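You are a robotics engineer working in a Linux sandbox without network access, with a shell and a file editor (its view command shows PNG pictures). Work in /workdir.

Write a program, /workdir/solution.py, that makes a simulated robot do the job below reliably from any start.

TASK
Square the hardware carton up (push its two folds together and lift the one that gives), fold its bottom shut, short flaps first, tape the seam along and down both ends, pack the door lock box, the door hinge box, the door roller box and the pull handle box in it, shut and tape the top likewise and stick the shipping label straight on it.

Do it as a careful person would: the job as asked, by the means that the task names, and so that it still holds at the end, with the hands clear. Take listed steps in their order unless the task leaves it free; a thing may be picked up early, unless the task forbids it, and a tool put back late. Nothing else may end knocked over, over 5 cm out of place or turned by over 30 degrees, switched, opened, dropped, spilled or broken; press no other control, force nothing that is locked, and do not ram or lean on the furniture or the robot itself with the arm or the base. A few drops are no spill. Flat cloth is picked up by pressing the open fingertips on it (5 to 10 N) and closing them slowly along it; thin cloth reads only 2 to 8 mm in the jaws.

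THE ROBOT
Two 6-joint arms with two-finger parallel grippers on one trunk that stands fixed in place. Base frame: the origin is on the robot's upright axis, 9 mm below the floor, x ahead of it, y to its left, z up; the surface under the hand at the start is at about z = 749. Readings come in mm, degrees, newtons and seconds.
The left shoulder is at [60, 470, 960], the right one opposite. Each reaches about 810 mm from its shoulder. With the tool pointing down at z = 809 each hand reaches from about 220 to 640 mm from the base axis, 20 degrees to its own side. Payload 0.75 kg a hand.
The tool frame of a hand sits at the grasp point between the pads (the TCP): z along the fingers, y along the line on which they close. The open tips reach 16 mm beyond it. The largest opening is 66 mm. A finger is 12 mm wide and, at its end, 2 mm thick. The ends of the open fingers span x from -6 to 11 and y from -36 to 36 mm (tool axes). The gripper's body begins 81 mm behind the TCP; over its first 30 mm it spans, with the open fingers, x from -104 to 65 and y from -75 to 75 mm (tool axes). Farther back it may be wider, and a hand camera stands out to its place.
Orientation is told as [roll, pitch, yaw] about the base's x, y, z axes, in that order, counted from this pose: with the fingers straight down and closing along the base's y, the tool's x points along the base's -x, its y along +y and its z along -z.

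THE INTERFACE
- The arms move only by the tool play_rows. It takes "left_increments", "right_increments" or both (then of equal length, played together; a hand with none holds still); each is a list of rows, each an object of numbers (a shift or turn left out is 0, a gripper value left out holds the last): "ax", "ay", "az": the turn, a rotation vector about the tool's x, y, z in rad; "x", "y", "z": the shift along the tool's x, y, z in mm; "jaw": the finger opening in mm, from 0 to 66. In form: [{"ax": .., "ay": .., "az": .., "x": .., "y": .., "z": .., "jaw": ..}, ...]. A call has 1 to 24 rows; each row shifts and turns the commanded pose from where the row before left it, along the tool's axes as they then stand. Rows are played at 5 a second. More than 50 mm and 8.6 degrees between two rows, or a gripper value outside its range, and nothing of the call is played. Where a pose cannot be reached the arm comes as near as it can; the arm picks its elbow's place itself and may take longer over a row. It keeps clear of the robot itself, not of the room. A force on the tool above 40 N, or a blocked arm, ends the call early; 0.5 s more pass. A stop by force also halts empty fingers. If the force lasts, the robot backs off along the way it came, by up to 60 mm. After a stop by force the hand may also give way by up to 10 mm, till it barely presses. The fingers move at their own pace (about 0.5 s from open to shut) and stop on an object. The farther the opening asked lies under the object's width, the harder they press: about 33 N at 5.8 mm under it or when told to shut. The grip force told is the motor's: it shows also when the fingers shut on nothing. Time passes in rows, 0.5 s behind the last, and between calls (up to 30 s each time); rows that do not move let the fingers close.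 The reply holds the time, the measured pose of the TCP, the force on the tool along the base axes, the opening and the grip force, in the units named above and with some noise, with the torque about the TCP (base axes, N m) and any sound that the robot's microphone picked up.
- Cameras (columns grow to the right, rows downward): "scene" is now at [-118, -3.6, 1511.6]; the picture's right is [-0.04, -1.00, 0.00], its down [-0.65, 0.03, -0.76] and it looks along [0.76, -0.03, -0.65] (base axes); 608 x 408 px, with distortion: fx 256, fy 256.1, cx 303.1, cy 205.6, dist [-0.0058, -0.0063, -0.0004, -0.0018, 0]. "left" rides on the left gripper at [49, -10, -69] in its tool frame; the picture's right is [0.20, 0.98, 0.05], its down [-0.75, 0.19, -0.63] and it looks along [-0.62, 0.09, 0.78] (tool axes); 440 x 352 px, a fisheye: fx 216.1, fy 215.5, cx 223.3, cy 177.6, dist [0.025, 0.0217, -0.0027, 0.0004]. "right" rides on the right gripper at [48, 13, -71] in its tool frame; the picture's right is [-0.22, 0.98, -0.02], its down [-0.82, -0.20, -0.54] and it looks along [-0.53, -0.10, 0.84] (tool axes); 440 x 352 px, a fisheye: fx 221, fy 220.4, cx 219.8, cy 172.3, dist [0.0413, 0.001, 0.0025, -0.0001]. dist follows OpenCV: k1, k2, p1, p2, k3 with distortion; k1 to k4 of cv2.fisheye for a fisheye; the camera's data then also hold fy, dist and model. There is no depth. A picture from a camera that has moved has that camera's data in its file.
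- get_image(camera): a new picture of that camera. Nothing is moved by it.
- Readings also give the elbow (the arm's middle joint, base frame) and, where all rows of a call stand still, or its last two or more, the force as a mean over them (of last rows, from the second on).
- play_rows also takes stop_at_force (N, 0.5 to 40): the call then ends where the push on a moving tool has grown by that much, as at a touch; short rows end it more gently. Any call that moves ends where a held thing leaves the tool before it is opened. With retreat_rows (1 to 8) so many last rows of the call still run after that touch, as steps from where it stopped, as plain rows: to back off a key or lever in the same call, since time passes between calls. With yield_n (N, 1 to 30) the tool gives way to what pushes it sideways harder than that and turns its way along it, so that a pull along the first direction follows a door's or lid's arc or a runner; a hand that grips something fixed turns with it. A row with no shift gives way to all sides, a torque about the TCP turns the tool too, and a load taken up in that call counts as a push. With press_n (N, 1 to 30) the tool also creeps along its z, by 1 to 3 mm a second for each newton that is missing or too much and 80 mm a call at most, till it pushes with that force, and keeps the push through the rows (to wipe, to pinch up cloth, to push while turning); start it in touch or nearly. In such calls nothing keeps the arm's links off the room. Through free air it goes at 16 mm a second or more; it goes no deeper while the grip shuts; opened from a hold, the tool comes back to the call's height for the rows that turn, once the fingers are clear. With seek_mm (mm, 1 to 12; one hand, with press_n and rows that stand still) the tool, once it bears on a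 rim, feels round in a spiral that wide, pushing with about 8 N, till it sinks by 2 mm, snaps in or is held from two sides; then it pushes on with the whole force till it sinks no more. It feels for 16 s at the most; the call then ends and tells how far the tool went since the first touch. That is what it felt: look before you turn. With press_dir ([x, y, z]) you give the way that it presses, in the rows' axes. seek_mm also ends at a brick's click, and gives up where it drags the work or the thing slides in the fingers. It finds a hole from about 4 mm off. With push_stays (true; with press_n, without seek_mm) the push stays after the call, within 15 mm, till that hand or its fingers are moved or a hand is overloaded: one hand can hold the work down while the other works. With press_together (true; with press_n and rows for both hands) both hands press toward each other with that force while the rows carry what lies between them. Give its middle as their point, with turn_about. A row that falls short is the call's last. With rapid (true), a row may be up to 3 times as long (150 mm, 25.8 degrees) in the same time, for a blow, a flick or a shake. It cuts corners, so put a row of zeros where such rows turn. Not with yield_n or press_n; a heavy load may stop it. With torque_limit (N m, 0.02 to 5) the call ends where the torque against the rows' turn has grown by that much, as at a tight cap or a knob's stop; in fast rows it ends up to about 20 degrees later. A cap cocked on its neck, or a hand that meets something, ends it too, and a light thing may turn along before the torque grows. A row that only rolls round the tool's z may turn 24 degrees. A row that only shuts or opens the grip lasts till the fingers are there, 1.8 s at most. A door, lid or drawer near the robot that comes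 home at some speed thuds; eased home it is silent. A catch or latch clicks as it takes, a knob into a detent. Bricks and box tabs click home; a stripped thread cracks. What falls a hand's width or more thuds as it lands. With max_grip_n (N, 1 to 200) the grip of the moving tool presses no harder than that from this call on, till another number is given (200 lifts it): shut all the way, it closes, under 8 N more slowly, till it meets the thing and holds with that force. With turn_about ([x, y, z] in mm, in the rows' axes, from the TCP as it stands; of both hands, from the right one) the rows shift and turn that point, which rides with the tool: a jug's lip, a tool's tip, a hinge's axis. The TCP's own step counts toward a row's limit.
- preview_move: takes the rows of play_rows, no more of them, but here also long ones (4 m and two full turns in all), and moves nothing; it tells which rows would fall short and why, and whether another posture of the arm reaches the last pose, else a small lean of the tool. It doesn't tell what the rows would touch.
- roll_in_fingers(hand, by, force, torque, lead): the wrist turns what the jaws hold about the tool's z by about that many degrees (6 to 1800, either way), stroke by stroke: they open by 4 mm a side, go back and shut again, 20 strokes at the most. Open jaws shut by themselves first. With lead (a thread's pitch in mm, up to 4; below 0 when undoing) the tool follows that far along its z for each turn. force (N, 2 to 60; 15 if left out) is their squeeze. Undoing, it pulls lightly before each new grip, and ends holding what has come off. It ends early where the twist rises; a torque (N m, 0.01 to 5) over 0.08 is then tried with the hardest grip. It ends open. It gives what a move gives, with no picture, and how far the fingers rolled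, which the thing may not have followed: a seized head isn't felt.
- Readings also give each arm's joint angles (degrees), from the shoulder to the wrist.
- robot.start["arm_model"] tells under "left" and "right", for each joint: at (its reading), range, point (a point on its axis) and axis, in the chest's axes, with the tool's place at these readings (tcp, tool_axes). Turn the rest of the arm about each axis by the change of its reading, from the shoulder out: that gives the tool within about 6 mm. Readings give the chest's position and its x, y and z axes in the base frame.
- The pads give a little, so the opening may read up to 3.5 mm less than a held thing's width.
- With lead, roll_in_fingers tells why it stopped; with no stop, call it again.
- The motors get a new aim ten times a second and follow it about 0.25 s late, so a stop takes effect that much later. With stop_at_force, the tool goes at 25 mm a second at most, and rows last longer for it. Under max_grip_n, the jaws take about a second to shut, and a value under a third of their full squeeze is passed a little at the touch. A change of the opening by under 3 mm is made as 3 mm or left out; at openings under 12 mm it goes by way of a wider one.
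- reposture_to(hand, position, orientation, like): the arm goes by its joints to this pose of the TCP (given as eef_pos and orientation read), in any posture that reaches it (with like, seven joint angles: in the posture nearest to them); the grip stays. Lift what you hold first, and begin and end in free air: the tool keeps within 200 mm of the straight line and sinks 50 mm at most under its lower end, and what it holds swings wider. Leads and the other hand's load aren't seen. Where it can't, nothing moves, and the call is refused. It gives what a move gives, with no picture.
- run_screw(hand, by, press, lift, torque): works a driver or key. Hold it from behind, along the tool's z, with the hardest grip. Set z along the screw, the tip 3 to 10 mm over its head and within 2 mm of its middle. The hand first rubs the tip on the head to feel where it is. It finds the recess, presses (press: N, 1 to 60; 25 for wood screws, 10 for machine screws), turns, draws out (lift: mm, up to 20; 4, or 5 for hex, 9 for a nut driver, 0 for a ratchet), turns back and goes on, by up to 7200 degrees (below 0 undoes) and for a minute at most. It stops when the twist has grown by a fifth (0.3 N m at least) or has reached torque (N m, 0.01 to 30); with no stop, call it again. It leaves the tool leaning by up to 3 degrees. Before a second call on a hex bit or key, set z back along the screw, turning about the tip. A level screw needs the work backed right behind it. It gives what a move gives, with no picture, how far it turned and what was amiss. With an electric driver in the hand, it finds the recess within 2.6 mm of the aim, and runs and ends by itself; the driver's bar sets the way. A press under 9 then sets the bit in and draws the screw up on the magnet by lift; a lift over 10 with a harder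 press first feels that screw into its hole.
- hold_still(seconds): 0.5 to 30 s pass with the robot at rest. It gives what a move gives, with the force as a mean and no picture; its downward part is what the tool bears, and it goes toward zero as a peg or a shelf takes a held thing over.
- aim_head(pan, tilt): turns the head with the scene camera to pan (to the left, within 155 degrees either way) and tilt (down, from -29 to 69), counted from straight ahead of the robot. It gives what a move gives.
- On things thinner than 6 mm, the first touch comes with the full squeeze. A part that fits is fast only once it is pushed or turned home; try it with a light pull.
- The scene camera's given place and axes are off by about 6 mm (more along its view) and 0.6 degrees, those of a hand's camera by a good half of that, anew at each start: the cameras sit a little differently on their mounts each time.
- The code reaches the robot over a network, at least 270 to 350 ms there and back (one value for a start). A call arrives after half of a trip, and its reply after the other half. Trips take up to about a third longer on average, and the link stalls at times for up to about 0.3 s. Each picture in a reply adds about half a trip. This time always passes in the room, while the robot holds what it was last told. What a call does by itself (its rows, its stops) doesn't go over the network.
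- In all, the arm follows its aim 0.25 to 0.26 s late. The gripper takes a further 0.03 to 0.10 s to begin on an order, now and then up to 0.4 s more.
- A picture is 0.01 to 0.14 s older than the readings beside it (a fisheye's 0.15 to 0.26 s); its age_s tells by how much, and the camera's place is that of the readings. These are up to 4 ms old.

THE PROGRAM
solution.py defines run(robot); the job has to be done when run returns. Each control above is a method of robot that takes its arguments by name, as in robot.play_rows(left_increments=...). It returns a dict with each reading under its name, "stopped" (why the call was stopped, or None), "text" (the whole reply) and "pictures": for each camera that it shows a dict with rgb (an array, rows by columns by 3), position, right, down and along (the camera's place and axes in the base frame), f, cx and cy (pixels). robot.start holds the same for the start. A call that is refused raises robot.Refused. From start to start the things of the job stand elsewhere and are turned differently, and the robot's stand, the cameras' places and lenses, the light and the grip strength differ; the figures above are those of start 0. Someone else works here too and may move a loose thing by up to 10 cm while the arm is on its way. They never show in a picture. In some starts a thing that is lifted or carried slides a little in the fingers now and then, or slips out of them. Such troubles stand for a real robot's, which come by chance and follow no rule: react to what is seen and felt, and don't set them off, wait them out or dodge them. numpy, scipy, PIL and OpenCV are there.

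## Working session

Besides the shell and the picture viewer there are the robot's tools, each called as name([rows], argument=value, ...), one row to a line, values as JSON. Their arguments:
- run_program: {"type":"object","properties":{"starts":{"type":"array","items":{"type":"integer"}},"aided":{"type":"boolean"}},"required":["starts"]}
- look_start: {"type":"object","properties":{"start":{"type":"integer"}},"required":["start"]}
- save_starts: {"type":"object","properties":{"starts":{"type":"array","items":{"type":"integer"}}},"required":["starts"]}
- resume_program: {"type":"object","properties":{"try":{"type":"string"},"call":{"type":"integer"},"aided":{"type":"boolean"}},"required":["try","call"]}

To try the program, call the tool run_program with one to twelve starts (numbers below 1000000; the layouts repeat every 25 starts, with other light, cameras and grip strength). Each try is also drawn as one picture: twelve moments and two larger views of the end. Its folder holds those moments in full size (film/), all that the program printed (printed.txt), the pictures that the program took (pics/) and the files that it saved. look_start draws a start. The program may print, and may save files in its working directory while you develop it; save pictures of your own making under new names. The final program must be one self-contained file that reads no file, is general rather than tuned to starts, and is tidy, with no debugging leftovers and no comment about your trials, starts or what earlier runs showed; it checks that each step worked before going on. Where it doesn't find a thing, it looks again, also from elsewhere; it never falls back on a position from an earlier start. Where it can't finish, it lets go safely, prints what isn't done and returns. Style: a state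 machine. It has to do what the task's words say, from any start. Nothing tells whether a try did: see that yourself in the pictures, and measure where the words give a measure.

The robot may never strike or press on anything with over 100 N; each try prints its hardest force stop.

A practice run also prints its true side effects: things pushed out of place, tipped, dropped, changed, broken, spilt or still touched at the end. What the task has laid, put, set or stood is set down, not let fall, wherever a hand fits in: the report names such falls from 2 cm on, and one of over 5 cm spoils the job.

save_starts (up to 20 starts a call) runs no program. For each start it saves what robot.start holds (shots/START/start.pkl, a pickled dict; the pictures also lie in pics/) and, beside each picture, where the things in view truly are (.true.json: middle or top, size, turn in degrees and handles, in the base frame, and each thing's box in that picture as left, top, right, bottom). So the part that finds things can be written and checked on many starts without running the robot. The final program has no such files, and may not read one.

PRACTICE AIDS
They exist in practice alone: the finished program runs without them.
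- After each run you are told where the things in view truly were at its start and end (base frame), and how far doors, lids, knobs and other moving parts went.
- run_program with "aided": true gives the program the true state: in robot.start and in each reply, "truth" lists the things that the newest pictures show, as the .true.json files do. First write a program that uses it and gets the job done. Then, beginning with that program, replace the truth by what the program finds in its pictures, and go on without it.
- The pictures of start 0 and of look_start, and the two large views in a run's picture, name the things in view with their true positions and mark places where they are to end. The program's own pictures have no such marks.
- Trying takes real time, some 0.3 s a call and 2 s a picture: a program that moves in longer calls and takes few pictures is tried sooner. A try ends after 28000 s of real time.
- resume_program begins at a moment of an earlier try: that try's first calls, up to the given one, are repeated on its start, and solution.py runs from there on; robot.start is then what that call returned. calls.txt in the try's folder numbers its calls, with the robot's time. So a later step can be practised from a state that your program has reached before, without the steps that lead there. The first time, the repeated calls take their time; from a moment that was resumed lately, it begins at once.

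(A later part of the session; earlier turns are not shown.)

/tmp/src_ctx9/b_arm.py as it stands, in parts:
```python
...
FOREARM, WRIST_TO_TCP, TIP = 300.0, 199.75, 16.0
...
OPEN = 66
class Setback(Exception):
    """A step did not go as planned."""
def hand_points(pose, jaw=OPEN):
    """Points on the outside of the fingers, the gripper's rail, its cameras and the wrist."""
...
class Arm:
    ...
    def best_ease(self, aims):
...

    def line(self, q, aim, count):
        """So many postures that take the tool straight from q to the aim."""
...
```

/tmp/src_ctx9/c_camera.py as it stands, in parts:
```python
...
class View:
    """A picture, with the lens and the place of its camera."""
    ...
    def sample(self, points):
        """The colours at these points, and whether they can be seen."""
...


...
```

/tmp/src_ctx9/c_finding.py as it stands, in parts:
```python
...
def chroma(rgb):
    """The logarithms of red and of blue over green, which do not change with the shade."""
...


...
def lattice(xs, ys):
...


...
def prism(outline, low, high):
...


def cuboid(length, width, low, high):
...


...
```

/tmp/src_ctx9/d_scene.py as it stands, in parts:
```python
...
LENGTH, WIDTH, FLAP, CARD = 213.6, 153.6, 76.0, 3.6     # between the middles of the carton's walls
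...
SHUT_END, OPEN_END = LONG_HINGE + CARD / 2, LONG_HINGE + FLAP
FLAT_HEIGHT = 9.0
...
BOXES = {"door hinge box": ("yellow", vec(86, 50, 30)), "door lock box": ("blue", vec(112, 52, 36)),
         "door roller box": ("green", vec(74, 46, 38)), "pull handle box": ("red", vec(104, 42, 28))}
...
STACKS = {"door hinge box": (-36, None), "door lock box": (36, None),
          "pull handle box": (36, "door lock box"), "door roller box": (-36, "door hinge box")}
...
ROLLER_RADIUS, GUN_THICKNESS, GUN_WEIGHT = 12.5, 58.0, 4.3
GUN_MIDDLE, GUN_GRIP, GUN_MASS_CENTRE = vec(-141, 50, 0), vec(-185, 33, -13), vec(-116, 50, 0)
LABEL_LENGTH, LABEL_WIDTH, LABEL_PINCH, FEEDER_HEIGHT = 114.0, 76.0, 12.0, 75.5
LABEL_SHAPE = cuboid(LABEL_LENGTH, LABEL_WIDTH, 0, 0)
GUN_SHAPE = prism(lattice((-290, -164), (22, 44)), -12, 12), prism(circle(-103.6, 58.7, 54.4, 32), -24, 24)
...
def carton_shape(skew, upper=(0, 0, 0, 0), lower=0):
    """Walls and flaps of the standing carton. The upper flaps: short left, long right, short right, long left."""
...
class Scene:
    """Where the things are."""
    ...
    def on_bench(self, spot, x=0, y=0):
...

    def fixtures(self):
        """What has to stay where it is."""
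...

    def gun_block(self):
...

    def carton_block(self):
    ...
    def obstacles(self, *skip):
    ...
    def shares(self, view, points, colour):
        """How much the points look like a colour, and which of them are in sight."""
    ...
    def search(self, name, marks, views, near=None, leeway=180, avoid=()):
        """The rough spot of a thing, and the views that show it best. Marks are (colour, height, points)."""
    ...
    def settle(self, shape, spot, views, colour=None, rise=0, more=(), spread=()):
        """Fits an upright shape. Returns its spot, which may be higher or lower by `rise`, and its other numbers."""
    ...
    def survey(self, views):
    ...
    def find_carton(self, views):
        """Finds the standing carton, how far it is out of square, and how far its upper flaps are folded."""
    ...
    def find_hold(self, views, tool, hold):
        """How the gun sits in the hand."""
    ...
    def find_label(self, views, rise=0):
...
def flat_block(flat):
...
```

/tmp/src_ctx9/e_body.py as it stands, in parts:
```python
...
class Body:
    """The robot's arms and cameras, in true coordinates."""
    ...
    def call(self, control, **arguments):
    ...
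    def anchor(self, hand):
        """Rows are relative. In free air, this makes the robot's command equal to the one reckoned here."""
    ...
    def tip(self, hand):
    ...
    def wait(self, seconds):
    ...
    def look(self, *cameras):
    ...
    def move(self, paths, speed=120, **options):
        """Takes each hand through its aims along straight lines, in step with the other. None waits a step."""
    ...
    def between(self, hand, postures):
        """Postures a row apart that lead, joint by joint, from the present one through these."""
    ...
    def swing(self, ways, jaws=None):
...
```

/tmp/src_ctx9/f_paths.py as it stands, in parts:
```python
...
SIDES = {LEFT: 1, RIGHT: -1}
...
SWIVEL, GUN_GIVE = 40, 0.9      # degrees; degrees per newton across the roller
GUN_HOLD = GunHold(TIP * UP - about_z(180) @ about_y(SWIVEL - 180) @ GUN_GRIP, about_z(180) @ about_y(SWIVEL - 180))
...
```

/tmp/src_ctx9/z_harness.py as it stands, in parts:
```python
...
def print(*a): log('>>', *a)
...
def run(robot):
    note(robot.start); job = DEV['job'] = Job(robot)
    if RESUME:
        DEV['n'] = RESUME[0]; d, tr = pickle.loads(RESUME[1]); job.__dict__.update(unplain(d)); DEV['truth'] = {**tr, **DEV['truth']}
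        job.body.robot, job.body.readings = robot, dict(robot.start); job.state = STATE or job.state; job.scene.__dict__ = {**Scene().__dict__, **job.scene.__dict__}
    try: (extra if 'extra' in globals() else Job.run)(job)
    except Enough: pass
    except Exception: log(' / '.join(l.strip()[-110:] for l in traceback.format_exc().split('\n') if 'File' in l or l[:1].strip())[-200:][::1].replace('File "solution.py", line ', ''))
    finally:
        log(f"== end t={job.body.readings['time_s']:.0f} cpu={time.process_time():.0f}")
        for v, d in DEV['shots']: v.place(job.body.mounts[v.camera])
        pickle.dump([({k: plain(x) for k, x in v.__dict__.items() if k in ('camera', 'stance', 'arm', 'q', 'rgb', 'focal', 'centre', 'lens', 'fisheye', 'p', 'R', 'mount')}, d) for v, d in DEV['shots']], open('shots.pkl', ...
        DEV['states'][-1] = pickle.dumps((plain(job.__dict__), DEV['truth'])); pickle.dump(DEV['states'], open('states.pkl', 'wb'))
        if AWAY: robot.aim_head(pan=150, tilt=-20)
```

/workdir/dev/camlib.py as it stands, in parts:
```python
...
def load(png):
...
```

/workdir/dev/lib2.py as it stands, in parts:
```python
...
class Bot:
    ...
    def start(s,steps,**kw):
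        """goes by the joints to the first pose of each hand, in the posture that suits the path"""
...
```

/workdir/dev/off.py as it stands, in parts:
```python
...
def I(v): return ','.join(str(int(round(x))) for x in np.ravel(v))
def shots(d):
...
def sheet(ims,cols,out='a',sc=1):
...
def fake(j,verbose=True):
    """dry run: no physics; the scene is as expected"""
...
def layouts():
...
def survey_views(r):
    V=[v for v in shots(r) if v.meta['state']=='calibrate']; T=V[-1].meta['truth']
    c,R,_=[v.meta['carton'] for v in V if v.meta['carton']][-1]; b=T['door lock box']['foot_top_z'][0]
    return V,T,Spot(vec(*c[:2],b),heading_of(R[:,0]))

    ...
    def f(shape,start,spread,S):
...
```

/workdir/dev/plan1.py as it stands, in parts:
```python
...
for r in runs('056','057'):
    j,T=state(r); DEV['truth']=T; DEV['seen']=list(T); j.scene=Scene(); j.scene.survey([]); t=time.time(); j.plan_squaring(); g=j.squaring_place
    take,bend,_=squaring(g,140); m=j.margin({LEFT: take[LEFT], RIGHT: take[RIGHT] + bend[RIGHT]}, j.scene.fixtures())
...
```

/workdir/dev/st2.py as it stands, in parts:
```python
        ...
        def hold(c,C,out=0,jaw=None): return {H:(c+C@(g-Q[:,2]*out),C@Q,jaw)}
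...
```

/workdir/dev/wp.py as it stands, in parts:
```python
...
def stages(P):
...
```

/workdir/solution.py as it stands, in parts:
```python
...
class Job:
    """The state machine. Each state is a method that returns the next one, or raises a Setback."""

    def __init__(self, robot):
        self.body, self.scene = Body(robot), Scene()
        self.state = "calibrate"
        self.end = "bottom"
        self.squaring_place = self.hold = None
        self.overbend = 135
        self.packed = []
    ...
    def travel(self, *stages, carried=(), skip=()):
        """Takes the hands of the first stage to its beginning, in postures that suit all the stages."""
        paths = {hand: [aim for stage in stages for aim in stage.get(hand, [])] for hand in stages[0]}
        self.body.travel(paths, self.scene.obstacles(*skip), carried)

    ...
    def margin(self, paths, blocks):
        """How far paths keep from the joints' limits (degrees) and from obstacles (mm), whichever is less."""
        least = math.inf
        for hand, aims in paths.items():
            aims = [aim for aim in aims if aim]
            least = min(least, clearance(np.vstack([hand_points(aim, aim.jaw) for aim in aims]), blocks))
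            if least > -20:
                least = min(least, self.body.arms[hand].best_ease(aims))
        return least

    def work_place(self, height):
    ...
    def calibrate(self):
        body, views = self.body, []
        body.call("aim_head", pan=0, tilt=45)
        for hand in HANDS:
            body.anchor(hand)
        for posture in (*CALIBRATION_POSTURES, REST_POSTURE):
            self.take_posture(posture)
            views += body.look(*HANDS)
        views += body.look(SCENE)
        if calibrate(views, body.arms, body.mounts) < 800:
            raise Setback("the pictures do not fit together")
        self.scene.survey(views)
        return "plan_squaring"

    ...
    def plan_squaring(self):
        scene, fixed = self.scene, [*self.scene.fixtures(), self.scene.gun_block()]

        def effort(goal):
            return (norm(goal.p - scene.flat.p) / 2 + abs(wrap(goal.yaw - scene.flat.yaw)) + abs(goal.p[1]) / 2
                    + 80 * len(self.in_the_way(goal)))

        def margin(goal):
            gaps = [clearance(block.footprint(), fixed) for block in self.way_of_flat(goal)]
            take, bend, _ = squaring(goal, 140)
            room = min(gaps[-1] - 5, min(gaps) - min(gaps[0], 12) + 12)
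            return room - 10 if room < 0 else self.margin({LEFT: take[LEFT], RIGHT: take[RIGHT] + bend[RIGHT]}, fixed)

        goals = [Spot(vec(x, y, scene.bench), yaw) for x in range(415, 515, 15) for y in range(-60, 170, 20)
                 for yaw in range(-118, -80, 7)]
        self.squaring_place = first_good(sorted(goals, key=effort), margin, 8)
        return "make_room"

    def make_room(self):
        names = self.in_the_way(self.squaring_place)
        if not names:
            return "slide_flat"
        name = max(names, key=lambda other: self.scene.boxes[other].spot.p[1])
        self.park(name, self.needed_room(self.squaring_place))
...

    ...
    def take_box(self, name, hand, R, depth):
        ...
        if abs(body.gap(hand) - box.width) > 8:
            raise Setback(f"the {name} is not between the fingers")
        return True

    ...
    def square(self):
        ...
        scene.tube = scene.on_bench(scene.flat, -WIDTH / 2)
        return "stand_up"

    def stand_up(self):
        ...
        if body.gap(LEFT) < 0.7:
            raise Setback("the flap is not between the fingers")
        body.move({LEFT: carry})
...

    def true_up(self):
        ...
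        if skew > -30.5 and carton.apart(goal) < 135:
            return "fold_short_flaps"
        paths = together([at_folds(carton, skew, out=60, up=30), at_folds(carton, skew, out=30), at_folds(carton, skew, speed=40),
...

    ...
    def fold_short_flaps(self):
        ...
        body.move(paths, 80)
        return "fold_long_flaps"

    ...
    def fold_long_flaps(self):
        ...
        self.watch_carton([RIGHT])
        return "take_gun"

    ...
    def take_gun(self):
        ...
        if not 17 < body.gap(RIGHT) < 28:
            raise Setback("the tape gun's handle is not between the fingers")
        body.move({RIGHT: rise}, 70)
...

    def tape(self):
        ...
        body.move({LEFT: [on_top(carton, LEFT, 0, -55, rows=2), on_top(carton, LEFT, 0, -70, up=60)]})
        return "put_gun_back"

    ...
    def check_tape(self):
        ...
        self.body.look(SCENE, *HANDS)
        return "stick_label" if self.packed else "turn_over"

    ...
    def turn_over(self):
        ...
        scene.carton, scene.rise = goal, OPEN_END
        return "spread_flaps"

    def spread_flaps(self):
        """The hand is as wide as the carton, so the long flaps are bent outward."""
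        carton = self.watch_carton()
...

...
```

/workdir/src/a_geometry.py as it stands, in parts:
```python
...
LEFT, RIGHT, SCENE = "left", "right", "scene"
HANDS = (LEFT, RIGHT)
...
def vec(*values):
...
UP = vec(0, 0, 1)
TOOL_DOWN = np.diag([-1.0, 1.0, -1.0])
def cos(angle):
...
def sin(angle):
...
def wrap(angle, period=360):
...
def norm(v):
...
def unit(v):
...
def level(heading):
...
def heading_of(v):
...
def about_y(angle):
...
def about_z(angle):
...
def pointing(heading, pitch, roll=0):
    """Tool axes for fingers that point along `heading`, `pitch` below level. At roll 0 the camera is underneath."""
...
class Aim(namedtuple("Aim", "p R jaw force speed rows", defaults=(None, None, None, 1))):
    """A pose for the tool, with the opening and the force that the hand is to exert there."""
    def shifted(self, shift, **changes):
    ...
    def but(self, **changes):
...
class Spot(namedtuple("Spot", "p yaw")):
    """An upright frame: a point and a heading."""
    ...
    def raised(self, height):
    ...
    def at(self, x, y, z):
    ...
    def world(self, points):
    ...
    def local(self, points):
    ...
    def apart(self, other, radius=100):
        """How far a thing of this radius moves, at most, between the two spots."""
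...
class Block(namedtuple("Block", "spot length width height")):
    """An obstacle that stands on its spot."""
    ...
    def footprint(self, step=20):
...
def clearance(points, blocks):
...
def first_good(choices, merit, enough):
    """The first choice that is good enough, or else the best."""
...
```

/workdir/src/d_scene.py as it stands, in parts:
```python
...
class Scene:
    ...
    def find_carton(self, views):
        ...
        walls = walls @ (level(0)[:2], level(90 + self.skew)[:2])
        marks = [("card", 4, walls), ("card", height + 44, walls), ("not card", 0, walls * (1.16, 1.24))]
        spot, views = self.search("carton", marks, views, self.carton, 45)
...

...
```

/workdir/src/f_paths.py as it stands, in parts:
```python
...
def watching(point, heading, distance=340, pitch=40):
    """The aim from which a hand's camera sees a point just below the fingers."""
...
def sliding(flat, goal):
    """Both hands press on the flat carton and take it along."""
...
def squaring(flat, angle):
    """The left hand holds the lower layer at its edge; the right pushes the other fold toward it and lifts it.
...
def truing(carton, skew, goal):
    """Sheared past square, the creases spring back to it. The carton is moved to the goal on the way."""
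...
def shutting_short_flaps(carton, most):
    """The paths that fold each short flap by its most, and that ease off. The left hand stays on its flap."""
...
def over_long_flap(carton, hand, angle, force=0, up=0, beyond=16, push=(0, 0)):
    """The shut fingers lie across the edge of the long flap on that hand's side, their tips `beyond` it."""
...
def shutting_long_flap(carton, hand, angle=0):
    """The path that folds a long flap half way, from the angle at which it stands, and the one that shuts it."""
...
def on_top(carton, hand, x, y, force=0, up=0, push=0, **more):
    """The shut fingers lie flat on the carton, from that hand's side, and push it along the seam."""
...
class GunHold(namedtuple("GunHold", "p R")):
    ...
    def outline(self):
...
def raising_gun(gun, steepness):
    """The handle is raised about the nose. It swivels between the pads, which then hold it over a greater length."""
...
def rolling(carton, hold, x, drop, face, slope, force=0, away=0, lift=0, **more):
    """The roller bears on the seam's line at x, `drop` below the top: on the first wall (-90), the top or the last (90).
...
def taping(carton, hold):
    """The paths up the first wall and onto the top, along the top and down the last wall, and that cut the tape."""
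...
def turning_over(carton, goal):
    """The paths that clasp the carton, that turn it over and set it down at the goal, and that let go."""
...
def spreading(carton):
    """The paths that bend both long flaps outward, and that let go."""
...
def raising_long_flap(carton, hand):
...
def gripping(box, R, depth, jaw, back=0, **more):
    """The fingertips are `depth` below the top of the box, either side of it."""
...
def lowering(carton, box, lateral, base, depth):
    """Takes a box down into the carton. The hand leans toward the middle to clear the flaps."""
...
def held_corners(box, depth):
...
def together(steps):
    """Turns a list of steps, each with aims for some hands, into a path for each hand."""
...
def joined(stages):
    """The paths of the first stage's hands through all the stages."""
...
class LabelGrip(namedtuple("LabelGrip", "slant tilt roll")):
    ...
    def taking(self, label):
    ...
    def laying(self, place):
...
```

```bash
cd /workdir && python3 - <<'E'
exec(open('/workdir/dev/off.py').read())
L=layouts(); o=[]
for k in range(20):
    s=pickle.load(open(f'shots/{k}/start.pkl','rb')); v=View(SCENE,s['pictures'][SCENE],{}); z=L[k]['door lock box']['foot_top_z'][0]
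    xs=np.arange(160,420,3.); P=np.array([[(x,y,z) for y in range(-400,400,10)] for x in xs]); rgb,_=v.sample(P); b=np.percentile(chroma(rgb)@(-1,1),70,axis=1); g=np.percentile(rgb[...,2],60,axis=1)
    o.append(f"{k}:{xs[np.diff(g).argmax()]+1.5:.0f} z{z:.0f} F{I(L[k]['label feeder']['centre'][:2])}")
print('  '.join(o))
E
```

```text
Traceback (most recent call last):
  File "<stdin>", line 6, in <module>
KeyError: 'label feeder'
```

```bash
cd /workdir && python3 - <<'E'
exec(open('/workdir/dev/off.py').read())
L=layouts(); o=[]; print(list(L[0]))
for k in range(20):
    s=pickle.load(open(f'shots/{k}/start.pkl','rb')); v=View(SCENE,s['pictures'][SCENE],{}); z=L[k]['door lock box']['foot_top_z'][0]
    xs=np.arange(160,420,3.); P=np.array([[(x,y,z) for y in range(-400,400,10)] for x in xs]); rgb,_=v.sample(P); g=np.percentile(rgb[...,2],60,axis=1)
    o.append(f"{k}:{xs[np.diff(g).argmax()]+1.5:.0f} z{z:.0f} F{I(L[k]['shipping label']['centre'][:2])}")
print('  '.join(o))
E
```

```text
['hardware carton', 'door lock box', 'hardware carton inside', 'door hinge box', 'door roller box', 'pull handle box', 'shipping label', 'hardware carton back bottom flap', 'hardware carton front bottom flap', 'hardware carton back wall', 'hardware carton left bottom flap', 'hardware carton left wall', 'hardware carton back top flap', 'hardware carton front top flap', 'hardware carton left top flap', 'label feeder']
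0:216 z749 F465,-204  1:360 z746 F521,-309  2:374 z740 F567,-304  3:266 z745 F601,-153  4:242 z748 F566,-314  5:230 z750 F549,-227  6:240 z749 F609,-394  7:282 z750 F639,-331  8:218 z745 F563,-188  9:234 z733 F374,-277  10:230 z732 F454,-318  11:212 z744 F590,-266  12:224 z735 F497,-287  13:264 z749 F586,-340  14:228 z746 F582,-216  15:258 z740 F640,-219  16:254 z735 F459,-271  17:218 z737 F539,-192  18:222 z731 F587,-270  19:224 z744 F565,-292
```

```bash
cd /workdir && python3 - <<'E'
exec(open('/workdir/dev/off.py').read())
V=[v for v in shots('079_start5') if v.meta['state']=='pack' and v.camera==LEFT]
W=[v for v in shots('090_start5') if v.meta['state']=='check_tape']
sheet([V[i].rgb for i in (1,3,7)]+[v.rgb if v.camera!=SCENE else cv2.resize(v.rgb[170:346,204:424],None,fx=2,fy=2) for v in W],3)
E
```

```text
(no output)
```

View /workdir/v/a.png

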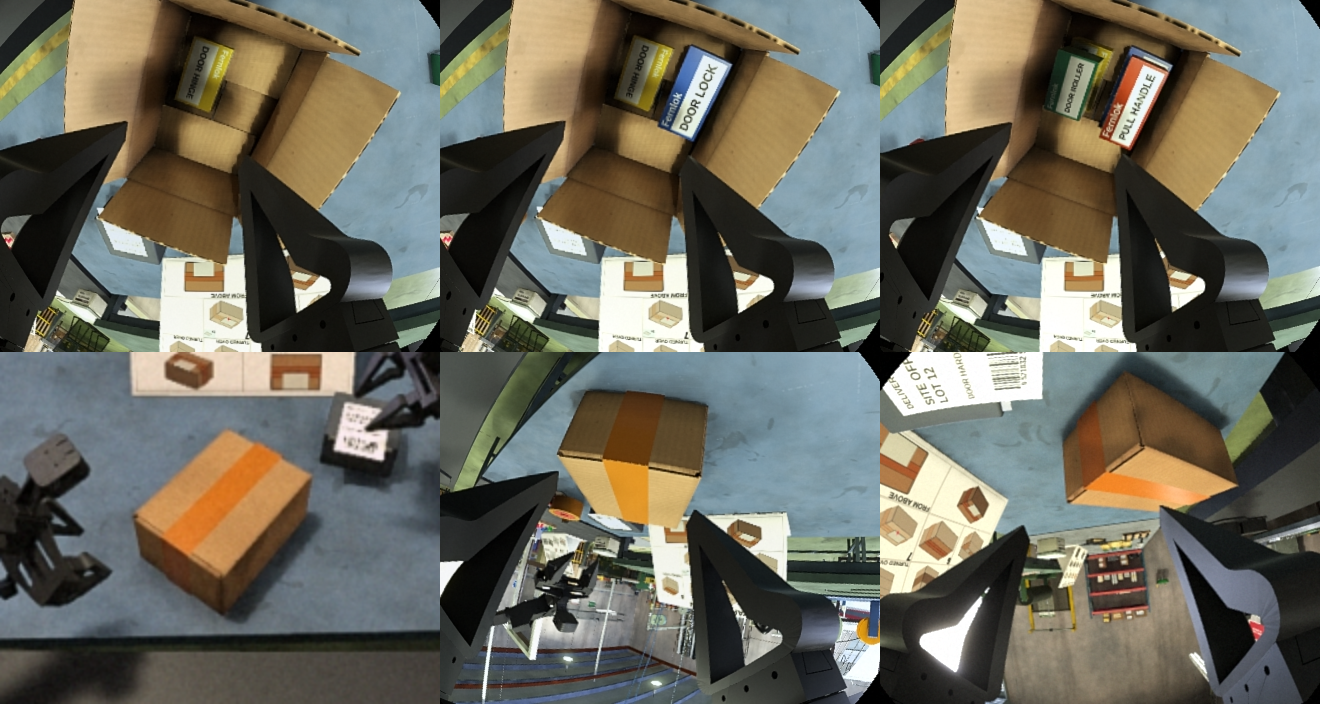

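```bash
cd /workdir && ./ed d <<'E'
        self.skew, self.flaps, self.upright = 0, [0] * 4, False
=>
        self.skew, self.flaps, self.upright = 0, [0] * 4, False
        self.agreement = 0              # of the last fit with the pictures, from 0 to 1
====
            return Block(self.on_bench(self.carton), LENGTH + 10, WIDTH + 10, self.carton.p[2] - self.bench + self.rise)
=>
            rise = SHUT_END + FLAP * cos(min(90, *map(abs, self.flaps)))
            spread = -2 * FLAP * sin(min(0, *self.flaps[1::2]))
            return Block(self.on_bench(self.carton), LENGTH + 10, WIDTH + 10 + spread, self.carton.p[2] - self.bench + rise)
====
        return start

=>
        cover, evidence = np.array([(sighting.cover(shape(*start)), sighting.evidence) for sighting in sightings]).swapaxes(0, 1)
        self.agreement = (cover * evidence > 0).sum() / (1 + (evidence > 0).sum() + (cover * evidence < 0).sum())
        return start

====
        self.tube, self.skew = self.settle(lying_shape, spot, views, "card", more=[-12], spread=[5])
=>
        self.tube, self.skew = self.settle(lying_shape, spot, views, "card", more=[-8], spread=[5])
====
            lambda skew, *flaps: carton_shape(skew, flaps, lower), Spot(spot.p + height * UP, spot.yaw), views, "card",
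            more=[self.skew, *self.flaps], spread=[3, 12, 12, 12, 12])
        return self.carton
=>
            lambda skew, *flaps: carton_shape(skew, flaps, lower), spot.raised(height), views, "card",
            more=[self.skew * loose, *np.minimum(self.flaps, 85)], spread=[3 * loose, 12, 12, 12, 12])
        return self.carton

    def tape_cover(self, views):
        """The share of the seam, and of the way down each end wall, that is more orange than the card beside it."""
        across, covers = (-52, -42, -8, 8, 42, 52), []
        faces = [(UP, [[(x, y, SHUT_END) for y in across] for x in range(-90, 91, 15)])]
        faces += [(end * self.carton.x, [[(end * LENGTH / 2, y, SHUT_END - drop) for y in across] for drop in range(12, 37, 4)])
                  for end in (-1, 1)]
        for normal, points in faces:
            points, taped = self.carton.world(points), np.zeros(len(points), bool)
            for view in views:
                if unit(view.p - points[0, 2]) @ normal > 0.25:
                    rgb, known = view.sample(points)
                    orange = chroma(rgb) @ level(HUES["orange"][0])[:2]
                    taped |= known.all(1) & (orange[:, 2:4].min(1) - np.median(orange[:, [0, 1, 4, 5]], axis=1) > 0.15)
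            covers.append(taped.mean())
        return covers
====
    def find_box(self, name, views):
...
        return self.boxes[name]
=>
    def find_box(self, name, views, near=None):
        colour, size = BOXES[name]
        base = near.p[2] - self.bench if near else 0
        along = np.linspace(-0.4, 0.4, 7) * size[0]
        marks = [(colour, base + size[2], lattice(along, size[1] * vec(0.27, 0.38))),
                 ("white", base + size[2], lattice(along, size[1] * vec(-0.33, 0.02)))]
        spot, views = self.search(name, marks, views, near, avoid=[] if near else [self.gun_block(), self.carton_block(), self.leaflet])
        known = self.boxes[name].length / size[0] if name in self.boxes else None
        spot, scale = self.settle(lambda scale: [scale * cuboid(*size[:2], 0, size[2])], spot.raised(base), views,
                                  more=[known or 1], spread=[0 if known else 0.04])
        self.boxes[name] = Block(spot, *(scale * size))
        return self.boxes[name]
====
    def find_gun(self, views):
=>
    def find_gun(self, views, near=None):
====
marks, views)
        self.gun, = self.settle(lambda: GUN_SHAPE, Spot(spot.at(0, 0, GUN_THICKNESS / 2), spot.yaw), views)
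=>
marks, views, near)
        self.gun, = self.settle(lambda: GUN_SHAPE, spot.raised(GUN_THICKNESS / 2), views)
====
        spot, views = self.search("label", marks, views)
        self.label, = self.settle(lambda: [LABEL_SHAPE], Spot(spot.at(0, 0, FEEDER_HEIGHT), spot.yaw), views, rise=rise)
        return self.label
=>
        spot, views = self.search("label", marks, views, self.label)
        self.label, = self.settle(lambda: [LABEL_SHAPE], spot.raised(FEEDER_HEIGHT), views, rise=rise)
        return self.label

    def find_held_label(self, views, pinch):
        """Where the label's pinched point is, and where the label points as it hangs from the fingers."""
        def shape(droop):
            return [(LABEL_SHAPE + (LABEL_LENGTH / 2 - LABEL_PINCH, 0, 0)) @ about_y(droop).T]

        face = pinch.world(prism(lattice(range(30, 90, 10), range(-25, 26, 10)), 0, 0) @ about_y(32).T)
        if sorted(self.shares(view, face, "white")[0].mean() for view in views)[-2] < 0.15:
            raise Setback("the label is not between the fingers")
        return self.settle(shape, pinch, views, rise=2, more=[32], spread=[5])[0]

    def find_stuck_label(self, views, near):
        height = near.p[2] - self.bench
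        marks = [("not card", height, lattice(range(-50, 51, 20), range(-30, 31, 20))), ("card", height, lattice((-70, 70), (-20, 0, 20)))]
        spot, views = self.search("label", marks, views, near, 45)
        return self.settle(lambda: [LABEL_SHAPE], spot.raised(height), views)[0]
E
./ed f <<'E'
    def leaving(self, place):
...
self.at(place, 4, 12, 40, 50)]
=>
    def leaving(self, place):
        return [self.at(place, 4, 12, up=6, rows=4), self.at(place, 4, 12, 32, 6, speed=20), self.at(place, 4, 12, 40, 50)]


def label_place(carton):
    return Spot(carton.at(0, -30, SHUT_END + 1), carton.yaw)


def tacking(place):
    """A fingertip comes down on the label's far end."""
    return [tip_at(place.at(35, 0, up), pointing(place.yaw - 50, 45, -90), 0, -force * UP, rows=rows)
            for up, force, rows in ((40, 0, 1), (10, 0, 1), (0, 6, 4))]


def smoothing(carton, label):
    """The left hand holds the carton while the right wipes over the whole label, from where it is tacked."""
    def wiping(x, y, force=5, up=0):
        return on_top(carton, RIGHT, *carton.local(label.at(x, y, 0))[:2], force, up)

    strokes = [wiping(x * (-1) ** i, y) for i, y in enumerate((0, -15, -30, 15, 30)) for x in (50, -50)]
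    return {LEFT: [on_top(carton, LEFT, 0, -50, up=50), on_top(carton, LEFT, 0, -50, 10, rows=4)],
            RIGHT: [wiping(35, 0, 0, 50), wiping(35, 0, 0, 10), wiping(35, 0), *strokes]}
E
cat > src/g_job.py <<'E'


# --------------------------------------------------------------------------------------------------------- job

CALIBRATION_POSTURES = (
    (0, -30, 120, -16, 60, 29), (-50, -14, 110, 3, 54, 14), (-58, 0, 120, 49, 48, -62), (-39, 19, 89, 2, 67, 71),
    (-25, 17, 85, 2, 58, 154), (-15, 27, 73, 0, 70, 65), (7, 18, 86, -41, 78, 97), (0, 0, 110, -4, 75, 22),
    (-29, 14, 74, 0, 87, -89), (-32, 4, 112, -20, 32, -118), (-35, 12, 110, -75, -35, -35), (-26, -7, 83, 0, 84, -36),
    (12, -25, 105, 0, 85, 12))
GRIP_DEPTH = 14                             # of the fingertips below the top of a box that is packed
BEST_PLACE = Spot(vec(360, -5, 0), -32)     # where both hands reach all round the carton most easily
MOST_VISITS, MOST_SETBACKS = 14, 4          # to one state, and in one state
# The state that follows a setback, where it is not the same state again.
AFTER_SETBACK = {"square": "inspect_carton", "stand_up": "inspect_carton", "fold_long_flaps": "fold_short_flaps",
                 "tape": "put_gun_back", "lay_label": "smooth_label"}
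STEPS = ("square up the carton", "shut and tape the bottom", "pack the boxes", "shut and tape the top", "stick on the label")

Grip = namedtuple("Grip", "name hand R depth")


class Job:
    """The state machine. Each state is a method that returns the next one, or raises a Setback."""

    def __init__(self, robot):
        self.body, self.scene = Body(robot), Scene()
        self.state = "calibrate"
        self.visits, self.setbacks = Counter(), Counter()
        self.steps_done, self.packed = 0, []
        self.work_place = self.squaring_place = self.gun_place = None
        self.work_room = None                                   # points that the work on the carton passes through
        self.box_grip = self.hold = self.label_grip = None      # how a box, the tape gun or the label is held
        self.overbend = 135

    def run(self):
        while self.state:
            self.step()
        print("Not done: " + "; ".join(STEPS[self.steps_done:]) if self.steps_done < len(STEPS) else "The job is done.")

    def step(self):
        state = self.state
        self.visits[state] += 1
        try:
            self.state = getattr(self, state)()
        except Setback as setback:
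            print(f"Setback in {state}: {setback}")
            self.setbacks[state] += 1
            self.withdraw([RIGHT] if state == "take_gun" else HANDS)
            self.state = AFTER_SETBACK.get(state, state)
        if self.visits[state] > MOST_VISITS or self.setbacks[state] > MOST_SETBACKS:
            self.state = None if state == "finish" else "finish"

    # ---- helpers

    def travel(self, *stages, carried=(), skip=()):
        """Takes the hands of the first stage to its beginning, in postures that suit all the stages."""
        self.body.travel(joined(stages), self.scene.obstacles(*skip), carried)

    def rest(self, *hands):
        self.travel({hand: [Aim(vec(340, 440 * SIDES[hand], 1000), TOOL_DOWN)] for hand in hands})

    def withdraw(self, hands):
        """Lets go of the carton and backs away into free air. A box or the gun stays in the hand."""
        body = self.body
        for hand in hands:
            arm, pose = body.arms[hand], body.pose(hand)
            laden = arm.jaw == 0 and body.gap(hand) > 15
            if not laden:
                arm.load = None
                self.hold = None if hand == RIGHT else self.hold
                self.box_grip = None if self.box_grip and self.box_grip.hand == hand else self.box_grip
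            pose = pose.but(jaw=0 if laden else min(OPEN, body.gap(hand) + 10))
            back = pose.shifted(15 * UP - 35 * pose.R[:, 2])
            inward = unit(arm.shoulder - pose.p)
            for aim in (pose.but(rows=3), back, back.shifted(60 * UP - 20 * pose.R[:, 2]), back.shifted(120 * UP + 50 * inward)):
                with contextlib.suppress(Setback):
                    body.move({hand: [aim]}, 80, max_grip_n=22 if self.box_grip else 200)
            with contextlib.suppress(Setback):
                body.anchor(hand)

    def locate(self, find, point, hands=HANDS, pitch=40):
        """Looks at a point from the head and the given hands, and again from elsewhere, till `find` succeeds."""
        views = []
        for distance, steeper, aside in ((340, 0, 0), (380, 20, 15), (380, -5, -20)):
            self.travel({hand: [watching(point, heading_of(point - self.body.arms[hand].shoulder) + aside * SIDES[hand],
                                         distance, pitch + steeper)] for hand in hands})
            views += self.body.look(SCENE, *hands)
            with contextlib.suppress(Setback):
                return find(views)
        return find(views)

    def locate_carton(self, hands=HANDS):
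        return self.locate(self.scene.find_carton, self.scene.carton.p, hands)

    def has_moved(self, find, spot):
        """A last look before a touch: whether a thing is no longer where the move was planned for."""
        return find(self.body.look(SCENE, *HANDS)).apart(spot) > 25

    def margin(self, paths, blocks, carried=()):
        """How far paths keep from the joints' limits (degrees) and from obstacles (mm), whichever is less."""
        least = math.inf
        for hand, aims in joined([paths]).items():
            least = min(least, clearance(swept(aims, carried), blocks))
            if least > -20:
                least = min(least, self.body.arms[hand].best_ease(aims))
        return least

    # ---- getting ready

    def calibrate(self):
        body, views = self.body, []
        aside = 4 * self.setbacks["calibrate"]
        body.call("aim_head", pan=aside, tilt=45)
        for hand in HANDS:
            body.anchor(hand)
        for posture in CALIBRATION_POSTURES:
            body.swing({hand: body.between(hand, [vec(posture[0] + aside, *posture[1:]) * vec(side, 1, 1, side, 1, side)])
                        for hand, side in SIDES.items()}, dict.fromkeys(HANDS, 0))
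            views += body.look(*HANDS)
        views += body.look(SCENE)
        if calibrate(views, body.arms, body.mounts) < 800:
            raise Setback("the pictures do not fit together")
        self.scene = Scene()
        self.scene.survey(views)
        return "plan_work_place"

    def plan_work_place(self):
        scene, fixed = self.scene, [*self.scene.fixtures(), self.scene.gun_block()]

        def margin(place):
            return min(self.margin(paths, fixed, carried) for paths, carried in all_work(place))

        places = [Spot(BEST_PLACE.p + (x, y, scene.bench), BEST_PLACE.yaw + turn)
                  for x in (-16, -8, 0, 10, 20) for y in (-15, 0, 15, 30) for turn in (-3, 0, 4, 8)]
        place = self.work_place = first_good(sorted(places, key=BEST_PLACE.raised(scene.bench).apart), margin, 10)
        points = np.vstack([swept(aims, carried) for paths, carried in all_work(place) for aims in paths.values()])
        self.work_room = np.r_[points[points[:, 2] < scene.bench + 60], Block(place, 340, 300, 0).footprint()]
        return "plan_squaring"

    def way_of_flat(self, goal):
        flat = self.scene.flat
        return [flat_block(Spot(flat.p + (goal.p - flat.p) * t, flat.yaw + wrap(goal.yaw - flat.yaw) * t))
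                for t in np.linspace(0, 1, 5)]

    def needed_room(self, goal):
        """Points on the bench that the carton and the hands pass over."""
        blocks = [*self.way_of_flat(goal)[1:], Block(Spot(goal.at(10, 0, 0), goal.yaw), 490, 270, 0),
                  Block(Spot(goal.at(-52, -160, 0), goal.yaw), 90, 130, 0)]
        return np.vstack([self.work_room, *(block.footprint() for block in blocks)])

    def in_the_way(self, goal):
        room = self.needed_room(goal)
        return [name for name, box in self.scene.boxes.items() if clearance(room, [box]) < 6]

    def plan_squaring(self):
        scene, fixed = self.scene, [*self.scene.fixtures(), self.scene.gun_block()]

        def effort(goal):
            return (norm(goal.p - scene.flat.p) / 2 + abs(wrap(goal.yaw - scene.flat.yaw)) + abs(goal.p[1]) / 2
                    + 80 * len(self.in_the_way(goal)))

        def margin(goal):
            gaps = [clearance(block.footprint(), fixed) for block in self.way_of_flat(goal)]
            room = min(gaps[-1] - 5, min(gaps) - min(gaps[0], 12) + 12)
            return room - 10 if room < 0 else self.margin(joined(squaring(goal, 140)[:2]), fixed)

        goals = [Spot(vec(x, y, scene.bench), yaw) for x in range(415, 515, 15) for y in range(-60, 170, 20)
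                 for yaw in range(-118, -80, 7)]
        self.squaring_place = first_good(sorted(goals, key=effort), margin, 8)
        return "make_room"

    def make_room(self):
        """Moves the boxes that are in the way, or that the left hand could not take for packing."""
        boxes = self.scene.boxes
        names = self.in_the_way(self.squaring_place) + [name for name in boxes if not self.packing_grip(name)]
        if not names:
            return "slide_flat"
        name = max(names, key=lambda other: boxes[other].spot.p[1])
        if self.take_box(self.plan_grip(name, HANDS, (0, 8, 16, 24, 30, 36), boxes[name].height * 0.55)[0]):
            self.park_box()
        return "make_room"

    # ---- boxes

    def plan_grip(self, name, hands, tilts, depth):
        """The grip for taking a box, as upright as reach and room allow, and its margin."""
        box, others = self.scene.boxes[name], self.scene.obstacles(name, "bench")
        grips = []
        for hand, tilt in itertools.product(hands, tilts):
            outward = heading_of(box.spot.p - self.body.arms[hand].shoulder)
            along = pointing(outward, 90 - tilt)[:, 2]
            for turn in (0, 180):
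                across = level(outward + wrap(box.spot.yaw - outward, 180) + turn + 90)
                camera_side = unit(np.cross(across, along))
                grips.append(Grip(name, hand, np.c_[camera_side, np.cross(along, camera_side), along], depth))

        def margin(grip):
            return self.margin({grip.hand: [gripping(box, grip.R, depth, box.width + 8, back) for back in (70, 0)]}, others)

        grip = first_good(grips, margin, 3)
        return grip, margin(grip)

    def packing_grip(self, name):
        grip, margin = self.plan_grip(name, [LEFT], [0], GRIP_DEPTH)
        return grip if margin >= 0 else None

    def take_box(self, grip):
        """Lifts a box off the bench. Returns False if that has to be planned anew, since things lie otherwise."""
        body, scene, (name, hand, R, depth) = self.body, self.scene, grip
        if self.box_grip:
            self.park_box()
            return False
        box = scene.boxes[name]
        jaw = min(OPEN, box.width + 16)
        self.travel({hand: [gripping(box, R, depth, OPEN, 70), gripping(box, R, depth, jaw)]})
        try:
            seen = scene.find_box(name, body.look(SCENE, hand), box.spot)
        except Setback:
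            seen = self.locate(lambda views: scene.find_box(name, views), vec(430, 150, scene.bench), pitch=55)
        if seen.spot.apart(box.spot, 50) > 15:
            return False
        R = about_z(wrap(seen.spot.yaw - box.spot.yaw, 180)) @ R
        down = gripping(seen, R, depth, jaw, speed=60)
        body.move({hand: [gripping(seen, R, depth, jaw, 35), down, down.but(rows=2), down.but(jaw=0, rows=6)]}, max_grip_n=22)
        self.box_grip = Grip(name, hand, R, depth)
        body.arms[hand].load = BOX_WEIGHT, TIP * UP
        body.move({hand: [down.shifted(25 * UP, jaw=0, speed=40), down.shifted(30 * UP - 40 * R[:, 2], jaw=0)]})
        self.check_box_grip()
        return True

    def check_box_grip(self):
        name, hand, *_ = self.box_grip
        if abs(self.body.gap(hand) - self.scene.boxes[name].width) > 8:
            raise Setback(f"the {name} is not between the fingers")

    def park_box(self):
        """Sets the held box down where it is out of the way and easy for the left hand to take."""
        body, scene, (name, hand, R, depth) = self.body, self.scene, self.box_grip
        box, others = scene.boxes[name], scene.obstacles(name, "bench")
        room = self.work_room if scene.carton else self.needed_room(self.squaring_place)
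        # Between the pads the box keeps its tilt about the line on which they close, and no other.
        tilt = math.degrees(math.asin(R[2, 0]))

        def path(place):
            R = pointing(place.spot.yaw, 90 + tilt)
            down = gripping(place, R, depth + 1, 0, speed=40)
            return [gripping(place, R, depth - 70, 0), gripping(place, R, depth - 12, 0), down,
                    down.but(jaw=box.width + 8, rows=3), gripping(place, R, depth, box.width + 8, 70)]

        def cost(place):
            wide = place._replace(width=place.width + 30)
            gap = clearance(wide.footprint(), others)
            return norm(place.spot.p[:2] - (420, 350)) / 8 - min(gap, 40) + 300 * (gap < 10) + 100 * (clearance(room, [wide]) < 14)

        places = sorted((box._replace(spot=Spot(vec(x, y, scene.bench), yaw)) for x in range(330, 580, 35)
                         for y in range(250, 461, 35) for yaw in (0, -45, -90, 45)), key=cost)
        if hand == RIGHT:
            places = [box._replace(spot=Spot(scene.flat.at(x, y, FLAT_HEIGHT), 55)) for x in (-120, -80, -40) for y in (-60, 0)]
        place = first_good(places, lambda place: self.margin({hand: path(place)}, others), 3)
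        aims = path(place)
        self.travel({hand: aims}, carried=held_corners(box, depth), skip=[name])
        body.move({hand: aims[:2]})
        body.arms[hand].load = self.box_grip = None
        scene.boxes[name] = place
        body.move({hand: aims[2:]})
        scene.find_box(name, body.look(SCENE, hand), place.spot)

    # ---- squaring up

    def slide_flat(self):
        scene, goal, before = self.scene, self.squaring_place, self.scene.flat
        flat = self.locate(scene.find_flat, before.p, pitch=55)
        if flat.apart(before) > 30:
            return "plan_squaring"
        turn = wrap(goal.yaw - flat.yaw)
        if norm(goal.p - flat.p) < 12 and abs(turn) < 4:
            return "square"
        part = 35 / max(35, abs(turn))
        stop = Spot(flat.p + (goal.p - flat.p) * part, flat.yaw + turn * part)
        paths = sliding(flat, stop)
        self.travel(paths)
        if self.has_moved(scene.find_flat, flat):
            return "plan_squaring"
        self.body.move(paths)
        scene.flat = stop
        return "slide_flat"

    def square(self):
        body, scene, flat = self.body, self.scene, self.scene.flat
        take, bend, leave = squaring(flat, self.overbend)
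        self.travel(take, bend, leave)
        if not scene.tube and self.has_moved(scene.find_flat, flat):
            return "plan_squaring"
        scene.flat, scene.tube = flat, scene.on_bench(flat, -WIDTH / 2)
        body.move(take, 80)
        body.move(bend)
        body.wait(8)
        body.move(leave)
        return "stand_up"

    def stand_up(self):
        body, scene = self.body, self.scene
        tube, goal = self.locate(scene.find_tube, scene.tube.at(0, 0, WIDTH / 2)), self.work_place.raised(OPEN_END)
        if scene.skew < -20:
            self.overbend = min(150, self.overbend + 8)
            scene.flat = scene.on_bench(tube, WIDTH / 2 * (1 + sin(scene.skew)))
            return "square"
        take, carry, leave = max((standing_up(tube, scene.skew, goal, slant, swing) for slant in (10, 20, 32) for swing in (-20, 0, 20)),
                                 key=lambda stages: self.margin({LEFT: sum(stages, [])}, scene.fixtures()))
        self.rest(RIGHT)
        self.travel({LEFT: take + carry})
        if self.has_moved(scene.find_tube, tube):
            return "stand_up"
        body.move({LEFT: take}, max_grip_n=200)
        if body.gap(LEFT) < 0.7:
            raise Setback("the flap is not between the fingers")
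        body.move({LEFT: carry})
        body.move({LEFT: leave})
        scene.carton = goal
        return "true_up"

    def inspect_carton(self):
        """After a mishap: sees whether the carton is flat, lies open or stands."""
        scene = self.scene
        views, results = self.locate(list, scene.tube.at(0, 0, WIDTH / 2)), []
        for state, find in (("slide_flat", Scene.find_flat), ("stand_up", Scene.find_tube), ("true_up", Scene.find_carton)):
            for near in (scene.tube, self.work_place):
                guess = copy.copy(scene)
                guess.tube, guess.carton = (None if state == "slide_flat" else near), (near if state == "true_up" else None)
                with contextlib.suppress(Setback):
                    find(guess, views)
                    results.append((guess, state))
        if not results:
            raise Setback("the carton is not to be seen")
        self.scene, state = max(results, key=lambda result: result[0].agreement)
        return state

    def true_up(self):
        scene, carton, goal = self.scene, self.locate_carton(), self.work_place.raised(OPEN_END)
        if abs(scene.skew) < 4 + self.visits["true_up"] and carton.apart(goal) < 18:
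            self.steps_done = 1
            return "fold_short_flaps"
        paths = truing(carton, scene.skew, goal)
        self.travel(paths)
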